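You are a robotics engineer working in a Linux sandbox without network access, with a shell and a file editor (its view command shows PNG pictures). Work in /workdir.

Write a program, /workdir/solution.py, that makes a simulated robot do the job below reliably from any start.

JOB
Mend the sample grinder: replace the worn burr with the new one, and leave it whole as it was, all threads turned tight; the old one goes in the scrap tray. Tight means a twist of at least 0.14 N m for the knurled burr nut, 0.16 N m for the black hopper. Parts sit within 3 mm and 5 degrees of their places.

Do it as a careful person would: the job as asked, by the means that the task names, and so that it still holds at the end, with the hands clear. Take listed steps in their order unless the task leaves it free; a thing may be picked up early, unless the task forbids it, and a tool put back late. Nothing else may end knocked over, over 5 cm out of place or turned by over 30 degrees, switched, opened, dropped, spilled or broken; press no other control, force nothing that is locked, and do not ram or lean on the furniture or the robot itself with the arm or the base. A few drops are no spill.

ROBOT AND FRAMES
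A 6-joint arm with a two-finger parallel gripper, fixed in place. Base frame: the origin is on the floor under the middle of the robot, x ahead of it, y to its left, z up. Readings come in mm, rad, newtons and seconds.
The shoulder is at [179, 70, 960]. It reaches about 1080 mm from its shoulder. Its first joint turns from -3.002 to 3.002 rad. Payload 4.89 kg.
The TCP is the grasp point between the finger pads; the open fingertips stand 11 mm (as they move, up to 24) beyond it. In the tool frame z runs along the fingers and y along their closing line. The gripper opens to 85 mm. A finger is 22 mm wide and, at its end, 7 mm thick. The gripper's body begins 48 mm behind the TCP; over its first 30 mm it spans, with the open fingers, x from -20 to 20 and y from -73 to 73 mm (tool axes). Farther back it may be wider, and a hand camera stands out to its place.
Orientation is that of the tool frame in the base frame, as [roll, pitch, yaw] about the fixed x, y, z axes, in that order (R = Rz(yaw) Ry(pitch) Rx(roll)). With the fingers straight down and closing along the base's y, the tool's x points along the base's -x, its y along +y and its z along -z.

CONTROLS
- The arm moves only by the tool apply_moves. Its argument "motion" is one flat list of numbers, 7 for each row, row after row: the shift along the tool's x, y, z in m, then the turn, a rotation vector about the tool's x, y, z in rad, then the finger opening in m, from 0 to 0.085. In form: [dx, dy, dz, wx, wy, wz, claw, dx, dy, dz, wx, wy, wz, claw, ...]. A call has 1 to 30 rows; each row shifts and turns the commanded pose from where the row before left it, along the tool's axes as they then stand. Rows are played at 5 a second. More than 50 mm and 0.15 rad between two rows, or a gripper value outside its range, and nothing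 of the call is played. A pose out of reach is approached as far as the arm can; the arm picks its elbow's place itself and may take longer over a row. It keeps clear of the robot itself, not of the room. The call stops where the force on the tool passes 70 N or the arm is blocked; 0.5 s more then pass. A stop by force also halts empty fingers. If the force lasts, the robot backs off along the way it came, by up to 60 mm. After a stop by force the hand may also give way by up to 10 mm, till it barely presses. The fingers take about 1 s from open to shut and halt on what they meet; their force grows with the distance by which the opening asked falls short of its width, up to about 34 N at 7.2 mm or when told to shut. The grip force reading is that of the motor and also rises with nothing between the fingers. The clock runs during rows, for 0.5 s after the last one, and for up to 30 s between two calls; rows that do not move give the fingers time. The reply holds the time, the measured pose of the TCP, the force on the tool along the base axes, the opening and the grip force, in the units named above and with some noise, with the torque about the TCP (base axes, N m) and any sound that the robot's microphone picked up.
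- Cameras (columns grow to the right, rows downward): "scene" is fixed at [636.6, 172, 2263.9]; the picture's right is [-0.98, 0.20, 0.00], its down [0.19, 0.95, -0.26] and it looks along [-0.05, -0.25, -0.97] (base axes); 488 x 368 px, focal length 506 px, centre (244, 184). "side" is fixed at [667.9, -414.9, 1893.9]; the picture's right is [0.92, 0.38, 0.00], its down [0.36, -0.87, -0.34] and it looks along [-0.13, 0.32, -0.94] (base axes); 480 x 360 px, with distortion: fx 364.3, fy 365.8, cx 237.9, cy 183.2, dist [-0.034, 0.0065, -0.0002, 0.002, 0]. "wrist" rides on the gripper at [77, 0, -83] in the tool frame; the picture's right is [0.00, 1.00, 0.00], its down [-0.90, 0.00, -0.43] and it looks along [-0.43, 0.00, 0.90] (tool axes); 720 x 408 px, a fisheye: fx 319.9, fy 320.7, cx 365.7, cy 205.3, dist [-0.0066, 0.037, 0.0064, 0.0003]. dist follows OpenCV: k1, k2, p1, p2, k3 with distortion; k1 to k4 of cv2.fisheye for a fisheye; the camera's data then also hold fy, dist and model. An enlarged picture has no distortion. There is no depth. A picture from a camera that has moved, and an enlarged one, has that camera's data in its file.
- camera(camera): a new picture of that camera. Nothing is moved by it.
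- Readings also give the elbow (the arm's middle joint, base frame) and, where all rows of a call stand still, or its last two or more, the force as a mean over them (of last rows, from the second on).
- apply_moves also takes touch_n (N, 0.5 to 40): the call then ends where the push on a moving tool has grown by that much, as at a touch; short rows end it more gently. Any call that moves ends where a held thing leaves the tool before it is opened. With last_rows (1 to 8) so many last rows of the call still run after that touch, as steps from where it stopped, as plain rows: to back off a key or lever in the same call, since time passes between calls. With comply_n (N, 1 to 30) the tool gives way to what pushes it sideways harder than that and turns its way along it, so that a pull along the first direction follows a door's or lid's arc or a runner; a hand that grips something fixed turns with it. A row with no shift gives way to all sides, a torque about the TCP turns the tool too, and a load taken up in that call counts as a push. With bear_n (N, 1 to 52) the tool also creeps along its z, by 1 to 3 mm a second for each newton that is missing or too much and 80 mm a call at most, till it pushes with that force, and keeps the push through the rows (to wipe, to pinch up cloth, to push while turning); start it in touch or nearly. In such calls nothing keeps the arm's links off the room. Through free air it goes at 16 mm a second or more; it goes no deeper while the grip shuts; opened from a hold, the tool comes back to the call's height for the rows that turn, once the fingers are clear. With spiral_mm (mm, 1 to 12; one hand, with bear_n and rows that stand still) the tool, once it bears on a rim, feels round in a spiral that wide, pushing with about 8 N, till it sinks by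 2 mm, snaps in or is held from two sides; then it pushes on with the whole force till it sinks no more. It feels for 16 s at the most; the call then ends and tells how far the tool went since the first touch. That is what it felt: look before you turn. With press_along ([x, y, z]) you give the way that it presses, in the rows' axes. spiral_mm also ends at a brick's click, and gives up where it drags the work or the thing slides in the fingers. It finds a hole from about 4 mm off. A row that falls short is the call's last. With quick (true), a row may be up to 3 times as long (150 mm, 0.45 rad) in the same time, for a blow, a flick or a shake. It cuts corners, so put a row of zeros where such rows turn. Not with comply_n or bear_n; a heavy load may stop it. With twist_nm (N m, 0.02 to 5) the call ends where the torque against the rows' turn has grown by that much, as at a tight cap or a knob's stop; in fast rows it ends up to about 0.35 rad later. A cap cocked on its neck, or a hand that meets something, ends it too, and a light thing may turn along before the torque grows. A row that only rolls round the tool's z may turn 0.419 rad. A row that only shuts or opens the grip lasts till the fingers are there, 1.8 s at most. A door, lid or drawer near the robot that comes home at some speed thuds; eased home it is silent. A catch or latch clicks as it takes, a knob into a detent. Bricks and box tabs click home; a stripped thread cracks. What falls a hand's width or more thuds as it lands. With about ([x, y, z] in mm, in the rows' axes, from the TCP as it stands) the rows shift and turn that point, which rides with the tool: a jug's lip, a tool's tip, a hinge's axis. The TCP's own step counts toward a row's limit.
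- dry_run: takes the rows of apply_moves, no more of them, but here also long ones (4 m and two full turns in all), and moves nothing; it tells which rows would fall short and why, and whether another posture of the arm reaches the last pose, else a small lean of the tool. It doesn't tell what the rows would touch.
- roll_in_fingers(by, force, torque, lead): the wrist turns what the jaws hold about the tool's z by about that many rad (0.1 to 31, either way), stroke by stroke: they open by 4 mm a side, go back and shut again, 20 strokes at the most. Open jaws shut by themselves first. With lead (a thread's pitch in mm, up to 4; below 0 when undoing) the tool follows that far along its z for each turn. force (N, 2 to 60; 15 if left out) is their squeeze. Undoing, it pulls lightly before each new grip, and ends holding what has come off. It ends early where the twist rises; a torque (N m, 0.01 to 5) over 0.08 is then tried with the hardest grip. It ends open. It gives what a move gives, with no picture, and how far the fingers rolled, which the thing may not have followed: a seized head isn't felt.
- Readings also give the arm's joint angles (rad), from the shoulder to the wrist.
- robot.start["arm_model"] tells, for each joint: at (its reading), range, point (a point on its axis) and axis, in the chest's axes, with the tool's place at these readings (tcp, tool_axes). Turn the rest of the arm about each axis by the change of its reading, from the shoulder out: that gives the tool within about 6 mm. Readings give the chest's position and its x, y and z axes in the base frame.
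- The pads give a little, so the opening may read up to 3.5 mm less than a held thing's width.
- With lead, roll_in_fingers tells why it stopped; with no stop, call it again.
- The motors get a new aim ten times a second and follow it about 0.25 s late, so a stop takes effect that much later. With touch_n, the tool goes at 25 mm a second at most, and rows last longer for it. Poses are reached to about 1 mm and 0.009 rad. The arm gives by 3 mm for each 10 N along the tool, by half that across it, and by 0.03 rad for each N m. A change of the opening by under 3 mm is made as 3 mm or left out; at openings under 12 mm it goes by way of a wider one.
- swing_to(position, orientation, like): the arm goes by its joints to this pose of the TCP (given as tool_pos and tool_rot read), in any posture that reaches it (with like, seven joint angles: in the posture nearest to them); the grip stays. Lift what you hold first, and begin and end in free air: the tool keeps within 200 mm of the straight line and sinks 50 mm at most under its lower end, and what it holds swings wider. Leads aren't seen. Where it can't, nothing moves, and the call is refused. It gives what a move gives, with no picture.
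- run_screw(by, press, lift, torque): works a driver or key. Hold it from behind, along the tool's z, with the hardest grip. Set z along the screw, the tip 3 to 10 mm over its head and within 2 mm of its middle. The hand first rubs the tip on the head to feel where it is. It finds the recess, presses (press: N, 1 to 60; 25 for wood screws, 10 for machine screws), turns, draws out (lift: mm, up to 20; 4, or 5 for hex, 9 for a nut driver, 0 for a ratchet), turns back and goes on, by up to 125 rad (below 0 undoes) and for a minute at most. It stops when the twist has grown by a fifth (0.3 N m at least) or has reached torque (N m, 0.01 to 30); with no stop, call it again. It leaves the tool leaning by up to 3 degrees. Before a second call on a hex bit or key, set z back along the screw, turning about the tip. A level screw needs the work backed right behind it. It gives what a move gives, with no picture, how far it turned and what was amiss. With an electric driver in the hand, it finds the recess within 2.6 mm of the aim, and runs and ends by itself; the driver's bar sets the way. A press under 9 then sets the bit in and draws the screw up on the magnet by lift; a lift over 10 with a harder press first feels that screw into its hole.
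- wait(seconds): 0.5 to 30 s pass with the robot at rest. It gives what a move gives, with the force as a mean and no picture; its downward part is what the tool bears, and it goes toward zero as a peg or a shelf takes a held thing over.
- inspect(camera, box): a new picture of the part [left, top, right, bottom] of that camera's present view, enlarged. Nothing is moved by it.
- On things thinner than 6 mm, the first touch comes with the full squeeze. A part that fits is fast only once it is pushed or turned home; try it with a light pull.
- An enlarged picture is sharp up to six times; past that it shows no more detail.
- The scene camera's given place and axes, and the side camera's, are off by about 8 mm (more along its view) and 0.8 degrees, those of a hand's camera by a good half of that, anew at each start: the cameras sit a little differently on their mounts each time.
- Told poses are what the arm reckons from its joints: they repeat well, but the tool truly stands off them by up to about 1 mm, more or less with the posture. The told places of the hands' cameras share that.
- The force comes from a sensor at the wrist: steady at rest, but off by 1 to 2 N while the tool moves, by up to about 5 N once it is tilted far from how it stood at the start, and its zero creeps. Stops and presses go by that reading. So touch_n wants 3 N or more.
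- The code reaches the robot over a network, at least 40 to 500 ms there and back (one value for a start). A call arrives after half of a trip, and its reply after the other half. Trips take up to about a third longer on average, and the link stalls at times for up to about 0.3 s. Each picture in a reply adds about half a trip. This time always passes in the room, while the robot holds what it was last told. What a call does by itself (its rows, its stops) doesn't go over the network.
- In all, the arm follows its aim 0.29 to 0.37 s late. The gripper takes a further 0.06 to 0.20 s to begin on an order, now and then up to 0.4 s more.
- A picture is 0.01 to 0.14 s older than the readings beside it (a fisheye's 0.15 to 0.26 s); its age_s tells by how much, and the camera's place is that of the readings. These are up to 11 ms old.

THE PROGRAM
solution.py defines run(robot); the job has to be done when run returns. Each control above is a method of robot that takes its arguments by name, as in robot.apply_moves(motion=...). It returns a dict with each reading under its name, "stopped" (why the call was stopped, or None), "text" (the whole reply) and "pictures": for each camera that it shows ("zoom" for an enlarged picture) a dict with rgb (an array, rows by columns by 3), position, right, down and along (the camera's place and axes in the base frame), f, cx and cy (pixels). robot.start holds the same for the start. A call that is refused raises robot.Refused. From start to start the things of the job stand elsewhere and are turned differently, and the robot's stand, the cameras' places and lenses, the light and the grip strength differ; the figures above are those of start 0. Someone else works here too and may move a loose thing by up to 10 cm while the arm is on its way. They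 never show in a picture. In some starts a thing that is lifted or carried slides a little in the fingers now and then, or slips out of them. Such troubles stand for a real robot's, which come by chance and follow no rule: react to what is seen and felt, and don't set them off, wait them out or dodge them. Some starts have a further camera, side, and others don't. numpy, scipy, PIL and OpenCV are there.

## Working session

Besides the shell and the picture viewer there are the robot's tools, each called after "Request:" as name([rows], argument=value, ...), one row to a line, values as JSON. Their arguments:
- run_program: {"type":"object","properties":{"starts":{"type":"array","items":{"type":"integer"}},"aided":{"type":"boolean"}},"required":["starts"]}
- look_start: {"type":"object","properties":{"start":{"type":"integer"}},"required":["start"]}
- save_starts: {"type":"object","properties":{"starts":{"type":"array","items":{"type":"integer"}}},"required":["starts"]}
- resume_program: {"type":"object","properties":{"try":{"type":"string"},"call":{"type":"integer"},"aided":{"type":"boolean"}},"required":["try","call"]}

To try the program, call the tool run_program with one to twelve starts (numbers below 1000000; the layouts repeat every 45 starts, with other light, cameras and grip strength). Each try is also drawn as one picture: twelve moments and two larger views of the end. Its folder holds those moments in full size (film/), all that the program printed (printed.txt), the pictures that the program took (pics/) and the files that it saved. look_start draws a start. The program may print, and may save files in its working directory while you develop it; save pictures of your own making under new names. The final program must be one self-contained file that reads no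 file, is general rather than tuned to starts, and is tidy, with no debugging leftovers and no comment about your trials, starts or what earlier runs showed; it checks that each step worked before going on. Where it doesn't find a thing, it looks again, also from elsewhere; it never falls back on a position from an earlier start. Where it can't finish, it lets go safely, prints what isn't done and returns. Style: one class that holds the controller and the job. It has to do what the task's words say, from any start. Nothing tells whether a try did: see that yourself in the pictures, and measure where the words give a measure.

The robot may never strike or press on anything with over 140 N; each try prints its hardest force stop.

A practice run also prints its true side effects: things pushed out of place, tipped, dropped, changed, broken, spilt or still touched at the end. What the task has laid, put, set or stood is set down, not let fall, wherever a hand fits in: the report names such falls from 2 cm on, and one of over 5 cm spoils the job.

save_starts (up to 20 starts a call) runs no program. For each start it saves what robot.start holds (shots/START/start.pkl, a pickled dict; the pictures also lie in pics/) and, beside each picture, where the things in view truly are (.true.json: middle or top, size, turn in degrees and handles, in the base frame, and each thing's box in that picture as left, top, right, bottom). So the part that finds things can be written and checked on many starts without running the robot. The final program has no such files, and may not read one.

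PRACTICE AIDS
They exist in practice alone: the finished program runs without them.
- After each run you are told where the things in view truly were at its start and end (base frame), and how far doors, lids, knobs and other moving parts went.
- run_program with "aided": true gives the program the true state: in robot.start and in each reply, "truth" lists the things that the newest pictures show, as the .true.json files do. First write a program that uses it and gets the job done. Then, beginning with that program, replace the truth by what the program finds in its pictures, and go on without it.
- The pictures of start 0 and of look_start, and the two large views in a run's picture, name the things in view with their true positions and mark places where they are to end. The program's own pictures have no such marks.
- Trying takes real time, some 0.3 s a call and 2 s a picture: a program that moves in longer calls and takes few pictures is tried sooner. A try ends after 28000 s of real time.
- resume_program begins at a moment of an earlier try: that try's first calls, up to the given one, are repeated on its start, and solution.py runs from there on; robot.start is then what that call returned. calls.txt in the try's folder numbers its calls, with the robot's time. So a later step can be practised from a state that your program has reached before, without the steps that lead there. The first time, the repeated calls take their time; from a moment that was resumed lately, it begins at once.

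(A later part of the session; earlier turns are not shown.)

```bash
cd /workdir && sed -n 520,1010p dev/main.py
```

```text
                options.append((score.max(), points[np.unravel_index(score.argmax(), score.shape)], normal))
        roundness, centre, normal = max(options, key=lambda option: option[0])
        rims = [(rim, 0, name == self.held and rim == radius) for rim in radii]
        if name == self.held == 'nut':
            rims.append((radius, part.height, False))
        centre, normal, quality = self.fit_face(view, rims, centre, normal, free_tilt)
        self.note(name, roundness, quality, view, centre, normal)
        contrast = .8 if on_shaft else 1.
        if roundness < .45 * contrast or quality < .7 * contrast or not self.colour_fits(view, name, centre, normal):
            return None
        return Record(foot=centre - part.height * normal, normal=normal, centre=centre, view=view, origin=origin)

    def note(self, *a):
        pass

    def levelled(self, name, sight, height):
        """A measured part's foot, given how high over the bench that is."""
        ray = sight.centre - sight.origin
        top = self.bench + height + PARTS[name].height
        return self.on_bench(sight.origin + ray * (top - sight.origin[2]) / ray[2], height)

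    def spot_faces(self, view, name, foot, search):
        """Likely feet of a part, at the given foot's height, in a plain picture."""
        part = PARTS[name]
        top = foot + part.height * UP
        points = self.grid(top, search + max(part.radii), .8)
        score = self.roundness(view, part.radii, points)
        return [point - part.height * UP for point in self.peaks(score, points, 3, 15, .45)]

    def vantage(self, target, twist, in_tool):
        """A pose clear of obstacles from which the target lies at a given place in the tool's frame, or farther."""
        for twist in sorted(np.r_[twist, np.linspace(-2.8, 2.8, 8)], key=lambda other: abs(other - twist)):
            rotation = self.orient(self.heading(target) + twist)
            for extra in range(0, 260, 20):
                offset = np.array(in_tool, float) + extra * UP
                pose = self.within_reach(target - rotation @ offset, rotation, offset)
                if self.gaps(*pose).min() > 12:
                    return pose
        raise InterruptedError('there is no clear place to look from')

    # ---- Toppled parts

    def sketch(self, name, normal, foot, origin, flatten, size):
        """The edges that a part shows to a camera, in a square about its middle."""
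        part = PARTS[name]
        rims = foot + self.rims(name, normal, 24)
        patches = [np.vstack(pair) for pair in zip(rims, rims[1:])]
        end, radii = -1, part.radii
        if (origin - rims.mean((0, 1))) @ normal < 0:
            patches, end, radii = patches[::-1], 0, (part.outer, part.bore)
        middle = rims[end].mean(0)
        if (origin - middle) @ (middle - rims.mean((0, 1))) > 0:
            patches += [middle + (rims[end] - middle) * radius / radii[0] for radius in radii]
        canvas = np.zeros((size, size), np.uint8)
        for index, patch in enumerate(patches):
            pixels = flatten(patch) - flatten(foot + part.height / 2 * normal) + size // 2
            cv2.fillConvexPoly(canvas, cv2.convexHull((8 * pixels).astype(np.int32)), 50 + 50 * (index % 2), cv2.LINE_AA, 3)
        return self.edges(canvas.astype(np.float32) / 50)

    def match_lies(self, views, name, near, search, floors, normals):
        """For each normal, the place at which a part best explains the edges in several views.

        The part's lowest point is on one of the floors. Poses in which it can rest by itself are favoured.
        """
        part = PARTS[name]
        step = np.hypot(part.height, 2 * part.outer) / 48
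        points = self.grid(self.on_bench(near, np.mean(floors) + part.outer), search + 50 * step, step)
        cameras = [(self.camera_pose(view)[0], self.seen_edges(view, points)) for view in views]
        lies = []
        for normal in normals:
            foot = self.on_bench(near, -self.rims(name, normal, 24)[..., 2].min())
            feet = np.vstack([self.grid(foot + floor * UP, search, step) for floor in floors]) - part.height / 2 * normal * [1, 1, 0]
            scores = []
            for origin, edges in cameras:
                def flatten(spots):
                    rays = spots - origin
                    return ((origin + rays * (points[0, 0, 2] - origin[2]) / rays[..., 2:] - points[0, 0]) / step)[..., :2]

                pattern = self.sketch(name, normal, feet.mean((0, 1)), origin, flatten, 81)
                score = self.agreement(edges, pattern) / np.sqrt(np.abs(pattern).sum() * 500)
                scores.append(cv2.remap(score, flatten(feet + part.height / 2 * normal).astype(np.float32), None, cv2.INTER_LINEAR))
            score = np.mean(scores, 0) * self.vacant(feet + part.height / 2 * normal, name, 0)
            resting = np.abs(np.cos([0, part.lying, np.pi]) - normal[2]).min() < .002
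            lies.append(Record(score=score.max() + .08 * resting, normal=normal,
                               foot=feet.reshape(-1, 3)[score.argmax()].copy()))
        return sorted(lies, key=lambda lie: -lie.score)

    def find_lie(self, views, name, near, floors):
        """The pose of a part near a place that agrees best with several views."""
        part = PARTS[name]

        def normals(count):
            return np.vstack([self.circle(np.sin(tilt), np.cos(tilt), int(count * np.sin(tilt)) + 1)
                              for tilt in np.r_[np.linspace(0, np.pi, 13), part.lying]])

        fine = normals(71.9)
        lies = [self.match_lies(views, name, self.middle(name, lie), 5, floors, fine[fine @ lie.normal > .96])[0]
                for lie in self.match_lies(views, name, near, 30 + part.outer, floors, normals(29.9))[:4]]
        return max((self.checked_ring(views, lie) if name == 'ring' else lie for lie in lies), key=lambda lie: lie.score)

    @staticmethod
    def middle(name, lie):
        return lie.foot + PARTS[name].height / 2 * lie.normal

    @staticmethod
    def reverse(name, lie):
        return Record(**dict(vars(lie), foot=lie.foot + PARTS[name].height * lie.normal, normal=-lie.normal))

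    def checked_ring(self, views, lie):
        """Judge the ring's pose by colour: both its ends are red, its foot is lined with red and its top with steel."""
        spokes = Rotation.from_rotvec(self.swing(UP, lie.normal)).apply(self.circle(19.5, 0, 36))
        red_ends = upside_down = 0
        for view in views:
            toward = self.unit(self.camera_pose(view)[0] - self.middle('ring', lie))
            facing = toward @ lie.normal
            end = lie.foot + (facing > 0) * PARTS['ring'].height * lie.normal
            lining = end + spokes[np.argsort(spokes @ toward)[:9]]
            red, yellow, _ = (self.hue(self.sample(view, lining[None])[0][0]) - self.wood).T
            red_ends += self.colour_fits(view, 'ring', end, lie.normal)
            upside_down += facing * (np.median(red - yellow) - .35)
        lie.score *= red_ends >= 2
        return self.reverse('ring', lie) if upside_down > 0 else lie

    def examine(self, name, near, floors=range(0, 11, 2)):
        """Look from four sides at a place where a part may lie in any pose. Returns its foot and normal, or None."""
        part = PARTS[name]
        for least in (.55, .47):
            middle = self.on_bench(near, np.mean(floors) + part.outer)
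            views = []
            for twist in sorted((-2.35, -.8, .8, 2.35), reverse=bool(self.twist() > 0)):
                self.travel(*self.vantage(middle, twist, (-60, 0, 100 + part.outer)))
                views.append(self.close_up(middle, 2 * part.outer + 45) or self.snapshot())
            lie = self.find_lie(views, name, near, floors)
            self.note_lie(name, near, floors, views, lie)
            if not .4 < lie.score < least:
                break
            near = self.middle(name, lie)
        return lie if lie.score > least else None

    def note_lie(self, *a):
        pass

    def changes(self, name):
        """Places where the bench no longer looks as it did at first, other than those of the known things."""
        part = PARTS[name]
        points = self.grid(self.on_bench(self.axis, part.outer), 480, 3)
        differences = []
        for before in self.first_views:
            self.travel(*before['pose'])
            (old, seen), (new, _) = (self.sample(view, points, 'tone') for view in (before, self.snapshot()))
            differences.append(cv2.GaussianBlur(np.linalg.norm(new - old, axis=-1) * seen, (0, 0), part.outer / 6))
        score = np.sort(differences, 0)[-3:-1].mean(0) * self.accessible(points) * self.vacant(points, name, 10)
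        return [self.on_bench(point) for point in self.peaks(score, points, 4, 45, .6)]

    def cross_grasp(self, name, lie):
        """The grasp across a toppled part that keeps clear and lets the hand turn it most nearly upright."""
        part = PARTS[name]
        heights = lie.foot[2] + self.rims(name, lie.normal, 24)[..., 2]
        level = np.hypot(*lie.normal[:2])
        point = lie.foot + (part.height / 2 + max(part.height / 6, 11 - part.height / 2) * level * (part.thread > 0)) * lie.normal
        point[2] = max(heights.min() + 26, heights.max() - 13 - 17 * level) - 16
        options = []
        for twist in np.linspace(-2.95, 2.95, 40):
            for lean in [(0, 0), (0, .3), (0, -.3), (.25, 0), (-.25, 0), (.5, 0), (-.5, 0)]:
                rotation = self.orient(self.heading(point) + twist) @ Rotation.from_rotvec([*lean, 0]).as_matrix()
                x, y, z = lie.normal @ rotation
                if abs(y) < .17:
                    pose = point - 16 * rotation[:, 2] + (3 * abs(lean[1]) + .6 * part.width * abs(lean[0])) * UP, rotation
                    tilt = np.arctan2(x, -z)
                    cost = 3000 * abs(tilt - np.clip(tilt, *LEANS)) + 20000 * y ** 2 + 600 * abs(lean[0]) + 300 * abs(lean[1])
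                    options.append((cost + self.awkwardness(pose, 2 * part.outer + 14, name), pose))
        return min(options, key=lambda option: option[0])[1]

    def turn_over(self, name, lie):
        """Pick up a toppled part and lay it down more nearly upright."""
        part = PARTS[name]
        position, rotation = self.cross_grasp(name, lie)
        self.claw = min(2 * part.outer + 14, 85)
        self.grasp(name, position, rotation, 45)
        normal = rotation @ self.unit(lie.normal @ rotation * [1, 0, 1])
        self.take_hold(name, self.middle(name, lie) - part.height / 2 * normal, normal)
        self.rise(25)
        self.lay_down()

    def lay_down(self):
        """Turn the held part as far toward upright as the hand can lean, and let it settle on a free spot."""
        name = self.held
        x, _, z = self.hold.normal
        lean = Rotation.from_rotvec([0, np.clip(np.arctan2(x, -z), *LEANS), 0]).as_matrix()
        options = []
        for rank, spot in enumerate(self.free_spots(name)):
            for twist in np.linspace(-2.8, 2.8, 21):
                rotation = self.orient(self.heading(spot) + twist) @ lean
                rims = self.hold.rims @ rotation.T
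                pose = spot - np.r_[rims[:, :2].mean(0), rims[:, 2].min()], rotation
                options.append((self.awkwardness(pose, self.claw + 25, name) + 40 * rank, pose, spot))
        _, (position, rotation), spot = min(options, key=lambda option: option[0])
        self.travel(position + 26 * UP, rotation)
        if not self.feel(position - 12 * UP, rotation) or self.aim[0][2] > position[2] + 17:
            self.rule_out(spot)
            raise InterruptedError(f'the {name} could not be laid down')
        self.release(name)
        self.places[name] = self.spots[name] = spot
        self.fallen.add(name)
        if name == 'nut':
            self.nut_normal = rotation @ self.hold.normal
        self.glide((self.aim[0] - 20 * rotation[:, 2] + 10 * UP, rotation), pace=8.)
        self.rise(2 * PARTS[name].outer + 25)

    # ---- The bench

    @staticmethod
    def hue(rgb):
        """Redness, yellowness and brightness on a logarithmic scale."""
        red, green, blue = np.moveaxis(np.log(rgb + 6), -1, 0)
        return np.stack([red - green, green - blue, red], -1)

    def wood_colour(self, view):
        points = self.grid(self.axis, 300, 4)
        rgb, seen = self.sample(view, points)
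        hue = self.hue(rgb)[seen & (np.linalg.norm(points - self.axis, axis=-1) > 90)]
        hue = hue[hue[:, 2] > np.percentile(hue[:, 2], 90) - .9]
        warmth = hue[:, 0] + hue[:, 1]
        return np.median(hue[np.abs(warmth - np.percentile(warmth, 85)) < .12], 0)

    def woodiness(self, views, points, glare=0.):
        """How much each point looks like bare bench in at least one of the views (0 to 1)."""
        best = 0
        for view in views:
            rgb, seen = self.sample(view, points)
            red, yellow, bright = np.moveaxis(self.hue(rgb) - self.wood, -1, 0)
            paleness = np.maximum(-(red + yellow) - glare * np.clip(2.5 * bright + .25, 0, 1), red + yellow)
            unlike = np.linalg.norm([np.maximum(paleness, 0) / .27, (red - yellow) / .25, np.minimum(bright + .7, 0) / .45], axis=0)
            best = np.maximum(best, np.clip(1.5 - unlike, 0, 1) * seen)
        return best.astype(np.float32)

    def match_pattern(self, points, reach, angles, rate):
        """The best pose of a pattern. rate scores every place, given the pattern's axes and a grid in these."""
        offsets = self.grid(0, reach, points[0, 1, 0] - points[0, 0, 0])
        best = Record(score=-np.inf)
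        for angle in angles:
            axes = Rotation.from_rotvec(angle * UP).as_matrix()
            score = rate(axes, *np.moveaxis(offsets @ axes, -1, 0)[:2])
            if score.max() > best.score:
                best = Record(score=score.max(), centre=points[np.unravel_index(score.argmax(), score.shape)], axes=axes)
        return best

    @staticmethod
    def mean_over(layer, mask):
        return cv2.filter2D(layer, -1, (mask / mask.sum()).astype(np.float32), borderType=cv2.BORDER_CONSTANT)

    def spot_tray(self, views, centre, search):
        """The tray: a rectangular rim with wood around it and none inside."""
        points = self.grid(self.on_bench(centre, TRAY.height), search + 80, 2.5)
        wood = self.woodiness(views, points)
        edges = [self.seen_edges(view, points) for view in views]

        def rate(axes, x, y):
            x, y = np.abs(x) - TRAY.length / 2, np.abs(y) - TRAY.width / 2
            outside = np.maximum(x, y)
            rim = np.exp(-.5 * (outside / 2.5) ** 2)
            pattern = rim / rim.sum() * np.sign(x - y) * complex(*axes[:2, 0]) ** 2
            outline = np.sort([self.agreement(layer, pattern) for layer in edges], 0)[-2:].mean(0)
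            return outline + .4 * (self.mean_over(wood, np.abs(outside - 10) < 6) - self.mean_over(wood, outside < 0))

        tray = self.match_pattern(points, 85, np.arange(0, np.pi, .1), rate)
        self.note('tray', tray.score)
        return tray if tray.score > .86 else None

    def spot_card(self, views):
        """The front edge of the instruction card, which stands like a tent and faces the grinder."""
        points = self.grid(self.axis, 480, 6)
        wood = self.woodiness(views, points)
        bright = np.max([self.hue(rgb)[..., 2] * seen for rgb, seen in (self.sample(view, points) for view in views)], 0)
        paper = ((1 - wood) * np.clip(2.5 * (bright - self.wood[2]) + 1.5, 0, 1)).astype(np.float32)

        def rate(axes, x, y):
            along, behind, _ = np.moveaxis((self.axis - points) @ axes, -1, 0)
            middle, ends = np.abs(x) <= 205, np.abs(np.abs(x) - 230) <= 15
            score = (self.mean_over(wood, middle & (np.abs(y + 10) <= 10))
                     + self.mean_over(paper, middle & (np.abs(y - 10) <= 10))
                     + self.mean_over(paper, middle & (np.abs(y - 60) <= 40)) / 2
                     - self.mean_over(paper, ends & (np.abs(y - 10) <= 10)) / 3)
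            return score * (np.abs(along) < 260) * (behind < -50)

        card = self.match_pattern(points, 260, np.arange(0, 2 * np.pi, .04), rate)
        return card if card.score > 1.2 else None

    def spot_loose(self, views, name):
        """Likely feet of a part anywhere on the bench: where two views show its face at the same place."""
        part = PARTS[name]
        points = self.grid(self.on_bench(self.axis, part.height), 480, 1.3)
        score = np.sort([self.roundness(view, part.radii, points) for view in views], 0)[-2:].mean(0)
        return [self.on_bench(point) for point in self.peaks(score * self.accessible(points), points, 4, 30, .45)]

    def accessible(self, points):
        """Which points are within reach on the bench, and neither under the card nor behind it."""
        free = (np.linalg.norm((points - self.base)[..., :2], axis=-1) < 1000) & (self.inland(points) > -15)
        if self.card is not None:
            along, behind, _ = np.moveaxis((points - self.card.centre) @ self.card.axes, -1, 0)
            free &= behind < np.where(np.abs(along) < 215, 0, 70)
        return free

    def inland(self, points):
        """How far points are from the edge of the bench."""
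        return -(points[..., :2] @ self.chart.edges[:, :2].T + self.chart.edges[:, 2]).max(-1)

    def vacant(self, points, name, margin):
        """Which points are not taken by another part that is known to be on the bench."""
        free = np.ones(points.shape[:-1], bool)
        for other, foot in self.places.items():
            if other != name:
                free &= np.linalg.norm((points - foot)[..., :2], axis=-1) > PARTS[other].outer + margin
        return free

    def survey(self, stations):
        """Plain pictures of the bench from high up; a station is an offset from the grinder and a twist."""
        views = []
        for x, y, twist in stations:
            self.travel(*self.vantage(self.axis + [x, y, 0], twist, (20, 0, 340)))
            views.append(self.snapshot())
        return views

    def chart_bench(self, views):
        """Map the bench's edges, and how far each point is from anything that is not bare wood."""
        points = self.grid(self.axis, 480, 4)
        _, patches = cv2.connectedComponents((cv2.medianBlur(self.woodiness(views, points), 3) > .95).astype(np.uint8))
        bare = (patches > 0) & (np.bincount(patches.ravel())[patches] > 900)
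        room = 4 * cv2.distanceTransform(np.pad(bare, 1).astype(np.uint8), cv2.DIST_L2, 5)[1:-1, 1:-1]
        corners = [points[room > 20][:, None] + self.circle(20, 0), self.axis + self.circle(60, 0)]
        if self.card is not None:
            corners.append(self.card.centre + [[-200, 400, 0], [200, 400, 0]] @ self.card.axes.T)
        outline = ConvexHull(np.vstack([group.reshape(-1, 3) for group in corners])[:, :2])
        self.chart = Record(points=points[::3, ::3].reshape(-1, 3), room=room[::3, ::3].ravel(), edges=outline.equations)

    def wide_survey(self):
        return self.survey([(-150, 120, -1.5), (-150, -40, 1.), (180, -40, 1.), (180, 120, -1.5)])

    def find_tray(self):
        """Look at the tray where it was, and over the whole bench if it is not there."""
        for attempt, twist in enumerate((0., 1.3, -1.3, 0.)):
            if self.tray is None or attempt >= 2:
                self.tray = self.spot_tray(self.wide_survey(), self.axis, 420) or self.tray
            if self.tray is not None:
                self.travel(*self.vantage(self.tray.centre, twist, (25, 0, 170)))
                tray = self.spot_tray([self.snapshot()], self.tray.centre, 130)
                if tray is not None:
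                    self.tray = tray
                    return
        raise RuntimeError('the scrap tray was not found')

    def look_for(self, name, near):
        """Look from above for a part that stands on the bench near a place. Returns its foot and normal, or None."""
        self.travel(*self.vantage(self.on_bench(near, PARTS[name].height), 0., (20, 0, 160)))
        for guess in self.spot_faces(self.snapshot(), name, self.on_bench(near), 130):
            sight = self.measure(name, guess) if self.accessible(guess) else None
            if sight is not None and -8 < sight.foot[2] - self.bench < 13:
                return Record(foot=self.standing(name, sight), normal=UP)
        return None

    def standing(self, name, sight):
        """A measured part's foot: on the bench, unless it is clearly on top of something."""
        height = sight.foot[2] - self.bench
        return self.levelled(name, sight, height if height > 5 else 0)

    def locate(self, name):
        """A loose part's foot and normal: sought where it was, where the bench has changed, then anywhere."""
        def places():
            if name in self.places:
                yield self.places[name]
            yield from self.changes(name)
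            yield from self.spot_loose(self.wide_survey(), name)

        for place in places():
            lie = self.look_for(name, place)
            if name in self.fallen and lie is not None:
                lie = self.examine(name, lie.foot)
            lie = lie or self.examine(name, place)
            if lie is not None:
                if name == 'nut' and lie.normal @ self.nut_normal < 0:
                    lie = self.reverse(name, lie)
                self.places[name] = np.r_[self.middle(name, lie)[:2], lie.foot[2]]
                return lie
        raise RuntimeError(f'the {name} was not found on the bench')

    def find_loose(self, name):
        """Find a part on the bench, and stand it up if it has toppled."""
        for _ in range(6):
            self.claw = 85.
            lie = self.locate(name)
            if lie.normal[2] > .95:
                return
            self.turn_over(name, lie)
        raise InterruptedError(f'the {name} does not stand up')

    def free_spots(self, name):
        """Places to put a part aside, the best first: roomy, near the grinder and far from the bench's edges."""
        outer = PARTS[name].outer
        points = self.chart.points
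        room = np.minimum(self.chart.room, self.off_tray(points) - 8) - outer
        for x, y, radius, height in self.obstacles(name):
            room = np.minimum(room, np.hypot(points[:, 0] - x, points[:, 1] - y) - radius - outer - .15 * height)
        reach = np.linalg.norm((points - self.base)[:, :2], axis=1)
        score = (np.minimum(room, 40) - .15 * np.linalg.norm(points - self.axis, axis=1)
                 + .3 * np.minimum(self.inland(points), 260) - .3 * np.maximum(reach - 740, 0))
        score[(room < 5) | (reach > 820) | ~self.accessible(points)] = -np.inf
        spots = self.peaks(score, points, 14, 30, -np.inf)
        if not spots:
            raise RuntimeError(f'there is no room for the {name}')
        merit = [score[np.linalg.norm(points - spot, axis=1).argmin()] - np.sqrt(self.best_grasp(name, spot, 0., (0,))[0])
                 for spot in spots]
        return [spots[index] for index in np.argsort(merit)[::-1]]

    def rule_out(self, spot):
        self.chart.room[np.linalg.norm(self.chart.points - spot, axis=1) < 50] = 0

    def find_spot(self, name):
        """Reserve for a part a spot that is seen to be bare."""
        for least in (.6, .2):
            for spot in self.free_spots(name)[:4]:
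                self.travel(*self.vantage(spot, 0., (70, 0, 170)))
                bare = self.woodiness([self.snapshot()], self.grid(spot, PARTS[name].outer + 10, 2), glare=.4)
                self.note('bare', np.percentile(cv2.blur(bare, (9, 9)), 2))
                if np.percentile(cv2.blur(bare, (9, 9)), 2) > least:
                    self.spots[name] = spot
                    return
        raise RuntimeError(f'there is no free place for the {name}')

    # ---- The grinder

    def spot_grinders(self, view):
        """Likely places of the grinder: a dark hopper on a light body over a dark plate."""
        origin, axes = self.camera_pose(view)
        points = self.grid(origin + axes[2] * (self.bench - origin[2]) / axes[2, 2], 500, 6)
        level = cv2.GaussianBlur(np.log(view['rgb'].mean(-1) + 2), (0, 0), .7)
        low, high = np.percentile(level, [3, 97])
        view = dict(view, level=np.clip((level - low) / (high - low), 0, 1).astype(np.float32))
        toward = self.unit((origin - points) * [1, 1, 0])

        def light(offsets):
            return np.array([self.sample(view, points + offset, 'level')[0] for offset in offsets])

        hopper = light(np.vstack([self.circle(22, height) for height in (150, 185, 218)])).mean(0)
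        body = light([47 * (np.cos(angle) * toward + np.sin(angle) * np.cross(UP, toward)) + height * UP
                      for angle in np.linspace(-1.4, 1.4, 7) for height in (105, 125)]).mean(0)
        rim = light(self.circle(88, 8, 24))
        plate = np.mean([np.roll(rim, shift, 0) for shift in (-2, -1, 1, 2)], 0).min(0)
        score = (1.5 * body - hopper - .5 * plate) * self.sample(view, points + 130 * UP)[1]
        score[np.linalg.norm(points - self.base, axis=-1) > 950] = 0
        return self.peaks(score, points, 2, 70, .5)

    def find_grinder(self):
        """Find the grinder with the fixed cameras and confirm it by the nut inside the hopper."""
        nut = PARTS['nut']
        cameras = [camera for camera in ('scene', 'side') if camera in self.robot.start['pictures']]
        self.rise(max(self.bench + 340 - self.aim[0][2], 0), 40)
        for twist in (0., 1.5, -1.5):
            for camera in cameras + ['wrist']:
                for place in self.spot_grinders(self.snapshot(camera)):
                    self.travel(*self.vantage(self.on_bench(place, nut.seat), twist, (65, 0, 175)))
                    for guess in self.spot_faces(self.snapshot(), 'nut', self.on_bench(place, nut.seat), 70):
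                        sight = self.measure('nut', guess, lifts=range(-45, 46, 15))
                        if sight is not None and abs(sight.foot[2] - guess[2]) < 60:
                            self.bench = sight.foot[2] - nut.seat
                            self.axis = self.on_bench(sight.foot)
                            return
        raise RuntimeError('the grinder was not found')

    def calibrate(self, sights, nut_top, certainty):
        """Solve for the wrist camera's true mount and the nut's place from several sights of the nut."""
        def misfit(state):
            errors = [state[:6] / [5, 5, 12, .01, .01, .01], [(state[8] - nut_top) / certainty, (state[9] - 1) / .01]]
            for view, seen in sights:
                origin, axes = self.camera_pose(view, state[:6])
                expected = axes @ (state[6:9] - origin)
                distance = np.linalg.norm(expected)
                errors += [(expected - self.unit(seen) * distance) / .15, [distance - state[9] * np.linalg.norm(seen)]]
            return np.concatenate(errors)

        start = np.r_[self.mount, self.axis[:2], nut_top, 1]
        state = least_squares(misfit, start, loss='soft_l1', f_scale=2, x_scale=[1, 1, 1, .005, .005, .005, 1, 1, 1, .01]).x
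        self.mount = state[:6]
        self.bench = state[8] - PARTS['nut'].seat - PARTS['nut'].height
        self.axis = self.on_bench(state[6:9])
        return np.median(np.abs(misfit(state)[8:]))

    def study_grinder(self):
        """Circle over the grinder to calibrate the camera, and touch the hopper for the heights.

        Returns the plain pictures of the bench that were taken on the way.
        """
```

```bash
cd /workdir && sed -n 1010,1490p dev/main.py
```

```text
        """
        nut, hopper = PARTS['nut'], PARTS['hopper']
        sights, views = [], []
        self.claw = 85.
        for twist, in_tool in ((2.35, (40, 0, 185)), (.8, (60, 45, 185)), (-.8, (45, 0, 185)), (-2.35, (60, -45, 185)),
                               (-2.35, (35, 0, 95)), (-.8, (80, 0, 90)), (.8, (35, 0, 90))):
            foot = self.on_bench(self.axis, nut.seat)
            self.travel(*self.vantage(foot + nut.height * UP, twist, in_tool))
            if len(views) < 4:
                views.append(self.snapshot())
            sight = self.measure('nut', foot, 14, (-12, 0, 12))
            if sight is not None:
                sights.append((sight.view, self.camera_pose(sight.view)[1] @ (sight.centre - sight.origin)))
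                self.calibrate(sights, foot[2] + nut.height, 15)
        if len(sights) < 5:
            raise InterruptedError('the nut was not seen from enough sides')
        rim = hopper.seat + hopper.height
        self.claw = 50.
        rotation = self.orient(self.heading(self.axis))
        self.travel(self.on_bench(self.axis, rim + 48), rotation)
        if not self.feel(self.on_bench(self.axis, rim - 10), rotation, 3.5):
            raise InterruptedError("the hopper's rim was not felt")
        position, rotation = self.tool_pose()
        rim_height = position[2] - 20.7 * np.linalg.norm(rotation[2, 2]) - 11 * np.hypot(*rotation[:2, 2])
        self.rise(15)
        if self.calibrate(sights, rim_height - rim + nut.seat + nut.height, .2) > 2:
            raise InterruptedError('the sights of the nut do not agree')
        return views

    def look_at_grinder(self, twist=None):
        """Measure the grinder's axis afresh."""
        name = 'nut' if 'nut' in self.stack else 'neck'
        part = PARTS[name]
        below = PARTS[self.held].grip if self.held else 24
        distance = self.stack_height() - part.seat + below + 14
        first = self.twist() if twist is None else twist
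        for twist, extra in ((first, 0), (first, 90), (first - np.copysign(1.6, first), 90)):
            foot = self.on_bench(self.axis, part.seat)
            self.travel(*self.vantage(foot, twist, (66, 0, distance + extra)))
            for guess in self.spot_faces(self.snapshot(), name, foot, 130) if extra else [foot]:
                sight = self.measure(name, guess)
                if sight is not None and abs(sight.foot[2] - foot[2]) < 12:
                    self.axis = self.on_bench(self.levelled(name, sight, part.seat))
                    return
        raise InterruptedError('the grinder was not seen')

    def look_on_grinder(self, name):
        """The height of a part's foot if it is on the grinder's axis, else None; and whether it is home."""
        part = PARTS[name]
        foot = self.on_bench(self.axis, part.seat)
        top = max(self.stack_height(), part.seat + part.height + 12)
        wide, on_shaft = part.outer > 20, 'burr' in name
        first, height = self.twist(), None
        for twist in (first, first - np.copysign(1.4, first)):
            self.travel(*self.vantage(foot, twist, (30, 0, top - part.seat + 36)))
            sight = self.measure(name, foot, 2.5, free_tilt=wide, on_shaft=on_shaft)
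            if (sight is not None and abs(sight.foot[2] - foot[2]) < (2.7 if wide else 6) and sight.normal[2] > np.cos(.06)
                    and np.linalg.norm((self.levelled(name, sight, part.seat) - foot)[:2]) < 2):
                return part.seat, True
            # The bare shaft's collar would pass for a burr that sits too high.
            sight = None if on_shaft else self.measure(name, foot, 10, (0, 6, 12, 24, 36), free_tilt=wide)
            if (sight is not None and -6 < sight.foot[2] - foot[2] < 60
                    and np.linalg.norm((sight.foot - foot)[:2]) < .4 * part.outer):
                height = max(sight.foot[2] - self.bench, part.seat)
        return height, False

    # ---- Handling

    def grasp_pose(self, name, foot, twist, lean=0.):
        rotation = self.orient(self.heading(foot) + twist) @ Rotation.from_rotvec([0, lean, 0]).as_matrix()
        tips = foot + (PARTS[name].grip - 22 + 12 * abs(np.sin(lean))) * UP
        return tips - (22 - 8 * abs(np.sin(lean))) * rotation[:, 2], rotation

    def awkwardness(self, pose, claw, ignore):
        """The cost of a pose that is near the things around, folds the arm up, is out of reach or has failed before."""
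        last, _, _, normal = self.wrist_joints(*pose)
        folded = min(np.hypot(*(last - self.base)[:2]) - 330, 0) ** 2 + 600 * (pose[1][:, 2] @ normal) ** 4
        failed = sum((pose[1][:, 1] @ rotation[:, 1]) ** 8 + np.exp(-4 * np.sum((pose[1] - rotation) ** 2))
                     for position, rotation in self.misses if np.linalg.norm(pose[0] - position) < 30)
        return (self.crowding(*pose, claw, ignore) + folded + 3000 * failed
                + 40000 * np.linalg.norm(self.within_reach(*pose)[1] - pose[1]))

    def best_grasp(self, name, foot, handy, leans=(0, .08, -.08, .16, -.16, .3, -.3)):
        """The cost and the pose of the grasp that keeps best clear of the things around, with a twist near a handy one."""
        options = []
        for twist in np.linspace(-2.8, 2.8, 15):
            for lean in leans:
                pose = self.grasp_pose(name, foot, twist, lean)
                cost = self.awkwardness(pose, PARTS[name].width + 16, name)
                options.append((cost + 15 * (twist - handy) ** 2 + 3000 * abs(lean), pose))
        return min(options, key=lambda option: option[0])

    def take_hold(self, name, foot, normal=UP):
        """Note that a part in the given pose now goes with the tool."""
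        position, rotation = self.tool_pose()
        rims = foot + self.rims(name, normal).reshape(-1, 3)
        self.held, self.hold = name, Record(foot=(foot - position) @ rotation, normal=normal @ rotation,
                                            rims=(rims - position) @ rotation)
        self.places.pop(name, None)
        self.stack.pop(name, None)
        self.fallen.discard(name)

    def look_in_hand(self):
        """Measure how the part really sits between the fingers. Returns whether it was seen."""
        position, rotation = self.tool_pose()
        foot, normal = position + rotation @ self.hold.foot, rotation @ self.hold.normal
        sight = self.measure(self.held, foot, 5, (0,), [normal], True)
        if sight is not None:
            # The distance is the least certain part of a sight, and a part does not slide upward.
            ray = sight.centre - sight.origin
            sight.foot = sight.foot + ray / ray[2] * .6 * np.clip(foot[2] - sight.foot[2], -4, 1.5)
        else:
            tilted = [Rotation.from_rotvec(angle * rotation[:, 1]).apply(normal) for angle in (0, .13, -.13, .26, -.26, .4, -.4)]
            sight = self.measure(self.held, foot, 16, (0, -6, -12, -18, 6), tilted, True)
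            sight = sight and self.measure(self.held, sight.foot, 5, (0, 3, -3), [sight.normal, normal], True)
        if sight is not None:
            self.take_hold(self.held, sight.foot, sight.normal)
        return sight is not None

    def carry_pose(self, foot, twist):
        """The tool's pose that has the held part upright with its foot at the given place."""
        rotation = self.orient(self.heading(foot) + twist)
        rotation = Rotation.from_rotvec(self.swing(rotation @ self.hold.normal, UP)).as_matrix() @ rotation
        return foot - rotation @ self.hold.foot, rotation

    def held_foot(self):
        position, rotation = self.tool_pose()
        return position + rotation @ self.hold.foot

    def grasp(self, name, position, rotation, distance):
        """Bring the open fingers around a loose part, feeling their way along the last stretch, and grip it."""
        while self.gaps(position - distance * rotation[:, 2], rotation, ignore=name).min() < 3 and distance < 220:
            distance += 20
        self.travel(position - distance * rotation[:, 2], rotation)
        try:
            if self.feel(position, rotation, 5.) and np.linalg.norm(self.aim[0] - position) > 4:
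                raise InterruptedError(f'the fingers met something on their way to the {name}')
            self.grip(name)
        except InterruptedError:
            self.misses.append((position, rotation))
            raise

    def pick(self, name):
        """Pick up a part from the bench."""
        part = PARTS[name]
        self.find_loose(name)
        foot = self.places[name]
        position, rotation = self.best_grasp(name, foot, (.8, -.8, 2., -2.)[self.retries % 4])[1]
        self.claw = min(part.width + 20, 85)
        distance = part.height - part.grip + 38
        self.travel(position - distance * rotation[:, 2], rotation)
        sight = self.measure(name, foot, 12)
        if sight is None:
            raise InterruptedError(f'the {name} is no longer where it was')
        self.places[name] = self.standing(name, sight)
        self.spots.setdefault(name, self.places[name])
        self.grasp(name, position + self.places[name] - foot, rotation, distance)
        self.take_hold(name, self.places[name])
        self.rise(20)

    def set_down(self, foot, twist):
        """Lower the held part onto a level place and let go. Returns False if it lands on something else."""
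        name = self.held
        self.travel(*self.carry_pose(foot + 24 * UP, twist))
        self.look_in_hand()
        touched = self.feel(*self.carry_pose(foot - 8 * UP, twist))
        landed = self.held_foot()
        if not touched or landed[2] > foot[2] + 7:
            self.rise(35)
            return False
        self.release(name)
        self.places[name] = np.r_[landed[:2], foot[2]]
        self.rise(PARTS[name].height - PARTS[name].grip + 40, 25)
        return True

    def put_aside(self):
        """Stand the held part on its spot, or on another if that is taken."""
        name = self.held
        for _ in range(3):
            if name not in self.spots:
                self.find_spot(name)
            spot = self.spots[name]
            pose = self.best_grasp(name, spot, self.twist(), (0,))[1]
            if self.set_down(spot, self.yaw_and_lean(*pose)[0] - self.heading(spot)):
                return
            self.rule_out(self.spots.pop(name))
        raise RuntimeError(f'the {name} cannot be set down')

    def put_in_tray(self):
        foot = self.on_bench(self.tray.centre, TRAY.floor)
        twists = np.linspace(-2.4, 2.4, 17)
        poses = [self.within_reach(*self.carry_pose(foot, twist)) for twist in twists]
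        costs = [self.crowding(*pose, 50) + 15 * (twist - self.twist()) ** 2 for twist, pose in zip(twists, poses)]
        if not self.set_down(foot, twists[np.argmin(costs)]):
            raise InterruptedError('the worn burr did not reach the floor of the tray')

    def lies_in_tray(self, name):
        self.claw = 85.
        self.find_tray()
        floor = self.on_bench(self.tray.centre, TRAY.floor)
        sight = self.measure(name, floor, 45)
        lie = Record(foot=self.levelled(name, sight, TRAY.floor), normal=UP) if sight else self.examine(name, floor)
        if lie is None:
            return False
        middle = self.middle(name, lie)
        self.places[name] = self.on_bench(middle, TRAY.floor)
        return self.off_tray(middle) < -8 and middle[2] < floor[2] + 20

    # ---- Threads and fits

    def reach_for(self, name, twist):
        """Bring the open fingers around a part on the grinder and grip it."""
        part = PARTS[name]
        position, rotation = self.grasp_pose(name, self.on_bench(self.axis, self.stack[name]), twist)
        self.claw = part.width + 18
        self.travel(self.on_bench(position, self.stack_height() + 34), rotation)
        if self.feel(position, rotation, 5.) and self.aim[0][2] > position[2] + 3:
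            raise InterruptedError(f'the fingers met something on their way to the {name}')
        self.grip(name)

    def wind_back(self, name, twist):
        """Let go of a part on its thread and turn the open fingers back, centred on the axis."""
        self.release(name)
        self.roll(self.twist() - twist)
        self.glide(self.grasp_pose(name, self.on_bench(self.axis, self.stack[name]), twist))

    def regrip(self, name, twist):
        self.wind_back(name, twist)
        self.grip(name)

    def turn(self, name, angle, pace=.4, **options):
        """Turn a gripped part on its thread and keep track of its height. Returns the reason for a stop."""
        part = PARTS[name]
        before = self.twist()
        stopped = self.roll(angle, part.pitch, pace, **options)
        height = self.stack[name] + (self.twist() - before) * part.pitch / (2 * np.pi)
        self.stack[name] = np.clip(height, part.seat, part.seat + part.thread + .5)
        return stopped

    def unscrew(self, name):
        """Turn a gripped part until a light pull lifts it."""
        part = PARTS[name]
        for _ in range(int(part.thread / part.pitch * np.pi / STROKE) + 7):
            self.turn(name, -2 * STROKE, twist_nm=.45)
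            if self.stack[name] > part.seat + part.thread and not self.feel(self.aim[0] + 7 * UP, self.aim[1], 5.):
                return
            self.regrip(name, -STROKE)
        raise InterruptedError(f'the {name} does not come off')

    def tighten(self, name):
        """Turn a seated part in small steps to its torque. Returns the most that two readings in a row showed."""
        part = PARTS[name]
        self.wind_back(name, 1.)
        zero = np.mean([self.robot.wait(seconds=.5)['ft_torque'][2] for _ in range(3)])
        self.grip(name)
        last = reached = firm_steps = 0
        for _ in range(32):
            self.roll(np.clip(.75 * (part.torque - max(last, reached)), .03, .07))
            torque = self.reading['ft_torque'][2] - zero
            self.note('torque', torque)
            last, reached = torque, max(reached, min(last, torque))
            firm_steps += torque > part.tight + .04
            if reached >= part.torque or firm_steps > 6:
                break
        return reached

    def screw_on(self, name):
        """Run a gripped part down its thread and tighten it. Fingers that slip early get further passes."""
        part = PARTS[name]
        torques = []
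        for _ in range(int(part.thread / part.pitch * np.pi / STROKE) + 7):
            near = self.stack[name] - part.seat < part.pitch + 1
            if self.turn(name, self.twist() + STROKE, .15 if near else .35, twist_nm=.08):
                self.note('stop at', self.stack[name] - part.seat)
                if self.stack[name] - part.seat > 2.5:
                    self.regrip(name, 1.)
                    if self.turn(name, 1., .08, twist_nm=.1):
                        raise InterruptedError(f'the {name} binds before it is home')
                else:
                    torques.append(self.tighten(name))
                    if max(torques) >= part.tight + .045 * (len(torques) < 3):
                        return
            self.regrip(name, STROKE)
        raise InterruptedError(f'the {name} does not come tight')

    def insert(self, name, twist):
        """Lower the held part over the shaft until it rests on its seat or on the start of its thread."""
        part = PARTS[name]
        position, rotation = self.carry_pose(self.on_bench(self.axis, part.seat - 4), twist)
        self.glide(self.carry_pose(self.on_bench(self.axis, self.stack_height() + 4), twist), pace=5., rest=1)
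        searches = 0
        for _ in range(14):
            before = self.held_foot()[2]
            self.feel(position, rotation)
            if self.held_foot()[2] < self.bench + part.seat + part.thread + 1.8:
                return
            if before - self.held_foot()[2] < .7:
                searches += 1
                if searches > 2:
                    break
                self.play(self.pause(4), bear_n=8, spiral_mm=2 * searches + 1)
                self.aim = self.tool_pose()[0], self.aim[1]
            position = np.r_[(self.tool_pose()[0] + .12 * np.array(self.reading['contact_force']))[:2], position[2]]
        raise InterruptedError(f'the {name} does not go on')

    # ---- The job

    def prepare(self):
        """Find the grinder, the tray, the new burr and room to put parts aside."""
        self.find_grinder()
        views = self.study_grinder()
        self.claw = 85.
        views += self.survey([(170, 60, 0.), (-130, 90, 0.)])
        self.first_views = views
        self.wood = np.median([self.wood_colour(view) for view in views], 0)
        self.card = self.spot_card(views) or self.spot_card(views + self.wide_survey())
        self.tray = self.spot_tray(views, self.axis, 420)
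        self.chart_bench(views)
        if self.tray is None:
            self.find_tray()
        for place in self.spot_loose(views, 'new burr'):
            lie = self.look_for('new burr', place)
            if lie is not None:
                self.places['new burr'] = lie.foot
                return
        self.find_loose('new burr')

    def lift_off(self, name):
        """Take a part off the grinder."""
        part = PARTS[name]
        twist = -STROKE if part.thread else 0.
        self.look_at_grinder(twist)
        try:
            self.reach_for(name, twist)
            if part.thread:
                self.unscrew(name)
        except InterruptedError:
            self.lose(name, self.axis)
            raise
        self.take_hold(name, self.tool_pose()[0] - part.grip * UP)
        self.rise(max(self.bench + self.stack_height() + 12 - self.held_foot()[2], 3), 10)

    def search_grinder(self, name):
        """See whether a lost part sits on the grinder's axis, and take it down if it lies there in another way."""
        self.claw = 85.
        height, _ = self.look_on_grinder(name)
        lie = self.examine(name, self.axis, range(132, 183, 3)) if height is None else None
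        if lie is not None and lie.normal[2] ** 2 > .95 and np.hypot(*(lie.foot - self.axis)[:2]) < 4:
            if lie.normal[2] > 0 or name == 'nut':
                height = max(self.middle(name, lie)[2] - PARTS[name].height / 2 - self.bench, PARTS[name].seat)
        if height is not None:
            self.stack[name] = height
            del self.places[name]
        elif lie is not None:
            self.turn_over(name, lie)

    def fetch(self, name):
        """Get a part into the hand from wherever it is."""
        if self.held and self.held_askew():
            self.lay_down()
        if name in self.places and self.at_grinder(self.places[name]):
            self.search_grinder(name)
        if name in self.stack:
            self.lift_off(name)
        elif self.held != name:
            self.pick(name)
        if name == 'nut':
            self.nut_normal = UP

    def remove(self, name):
        if name not in self.spots:
            self.find_spot(name)
        self.fetch(name)
        self.put_aside()

    def discard(self, name):
        if name in self.places and self.lies_in_tray(name):
            return
        self.find_tray()
        self.fetch(name)
        self.put_in_tray()
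        if not self.lies_in_tray(name):
            raise InterruptedError(f'the {name} was not seen in the tray')

    def held_within(self, offset, tilt):
        """Whether the held part is no farther off the tool's axis and tilted no more than given."""
        x, y, z = self.hold.foot
        return np.hypot(x, y) < offset and -self.hold.normal[2] > np.cos(tilt) and -4 < z - PARTS[self.held].grip < 9

    def held_askew(self):
        return -self.hold.normal[2] < np.cos(.4)

    def fit(self, name):
        part = PARTS[name]
        if self.held or not self.retries:
            self.look_at_grinder()
        self.fetch(name)
        twist = max(self.twist(), 0.) if part.thread else self.twist()
        self.travel(*self.carry_pose(self.on_bench(self.axis, self.stack_height() + 14), twist))
        if not (self.look_in_hand() and self.held_within(9, .3)):
            self.put_aside()
            raise InterruptedError(f'the {name} sat badly in the fingers')
        self.insert(name, twist)
        if name == 'nut' and self.held_foot()[2] < self.bench + part.seat + 3:
            # Both ends of the nut look alike, but only its foot takes the thread.
            self.rise(24, 8)
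            self.nut_normal = -UP
            self.put_aside()
            raise InterruptedError('the nut is upside down')
        self.stack[name] = self.held_foot()[2] - self.bench
        centred = self.held_within(1.3, .025)
        self.held = None
        if part.thread:
            if not centred:
                self.regrip(name, STROKE)
            self.screw_on(name)
        self.release(name)
        self.rise(45, 20)
        height, home = self.look_on_grinder(name)
        if height is None:
            self.lose(name, self.axis)
        else:
            self.stack[name] = height
        if not home:
            raise InterruptedError(f'the {name} does not sit well')

    def clear_hand(self):
        """After a mishap, open empty fingers and lift the tool clear."""
        if not self.held:
            self.set_claw(min(self.reading['opening'] + 20, 85))
        below = PARTS[self.held].grip if self.held else 24
        self.rise(max(self.bench + self.stack_height() + below + 15 - self.aim[0][2], 5))

    def let_go(self):
        """Leave a held part on the bench, or else on whatever is below it, and lift the open hand clear."""
        with suppress(*self.troubles):
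            if self.held:
                self.clear_hand()
                self.lay_down() if self.held_askew() else self.put_aside()
        with suppress(*self.troubles):
            if self.held:
                self.feel(self.on_bench(self.aim[0]), self.aim[1])
                self.release(self.held)
        with suppress(*self.troubles):
            self.clear_hand()

    def attempt(self, step, *arguments):
        for self.retries in range(ATTEMPTS):
            try:
                if self.retries:
                    self.clear_hand()
                return step(*arguments)
            except InterruptedError as trouble:
                print(f'Setback: {trouble}.')
        raise RuntimeError('a step failed again and again')

    def run(self):
        steps = [('find the things', self.prepare)]
        steps += [(f'take off the {name}', self.remove, name) for name in ('hopper', 'ring', 'nut')]
        steps += [('put the worn burr in the tray', self.discard, 'worn burr')]
        steps += [(f'fit the {name}', self.fit, name) for name in ('new burr', 'nut', 'ring', 'hopper')]
        steps += [('check the tray', self.discard, 'worn burr')]
        try:
            while steps:
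                self.attempt(*steps[0][1:])
                steps.pop(0)
            print('The grinder is mended.')
        except self.troubles as trouble:
            print(f'Giving up: {trouble}. Not done: {", ".join(step[0] for step in steps)}.')
        self.let_go()


def run(robot):
    GrinderMender(robot).run()
```

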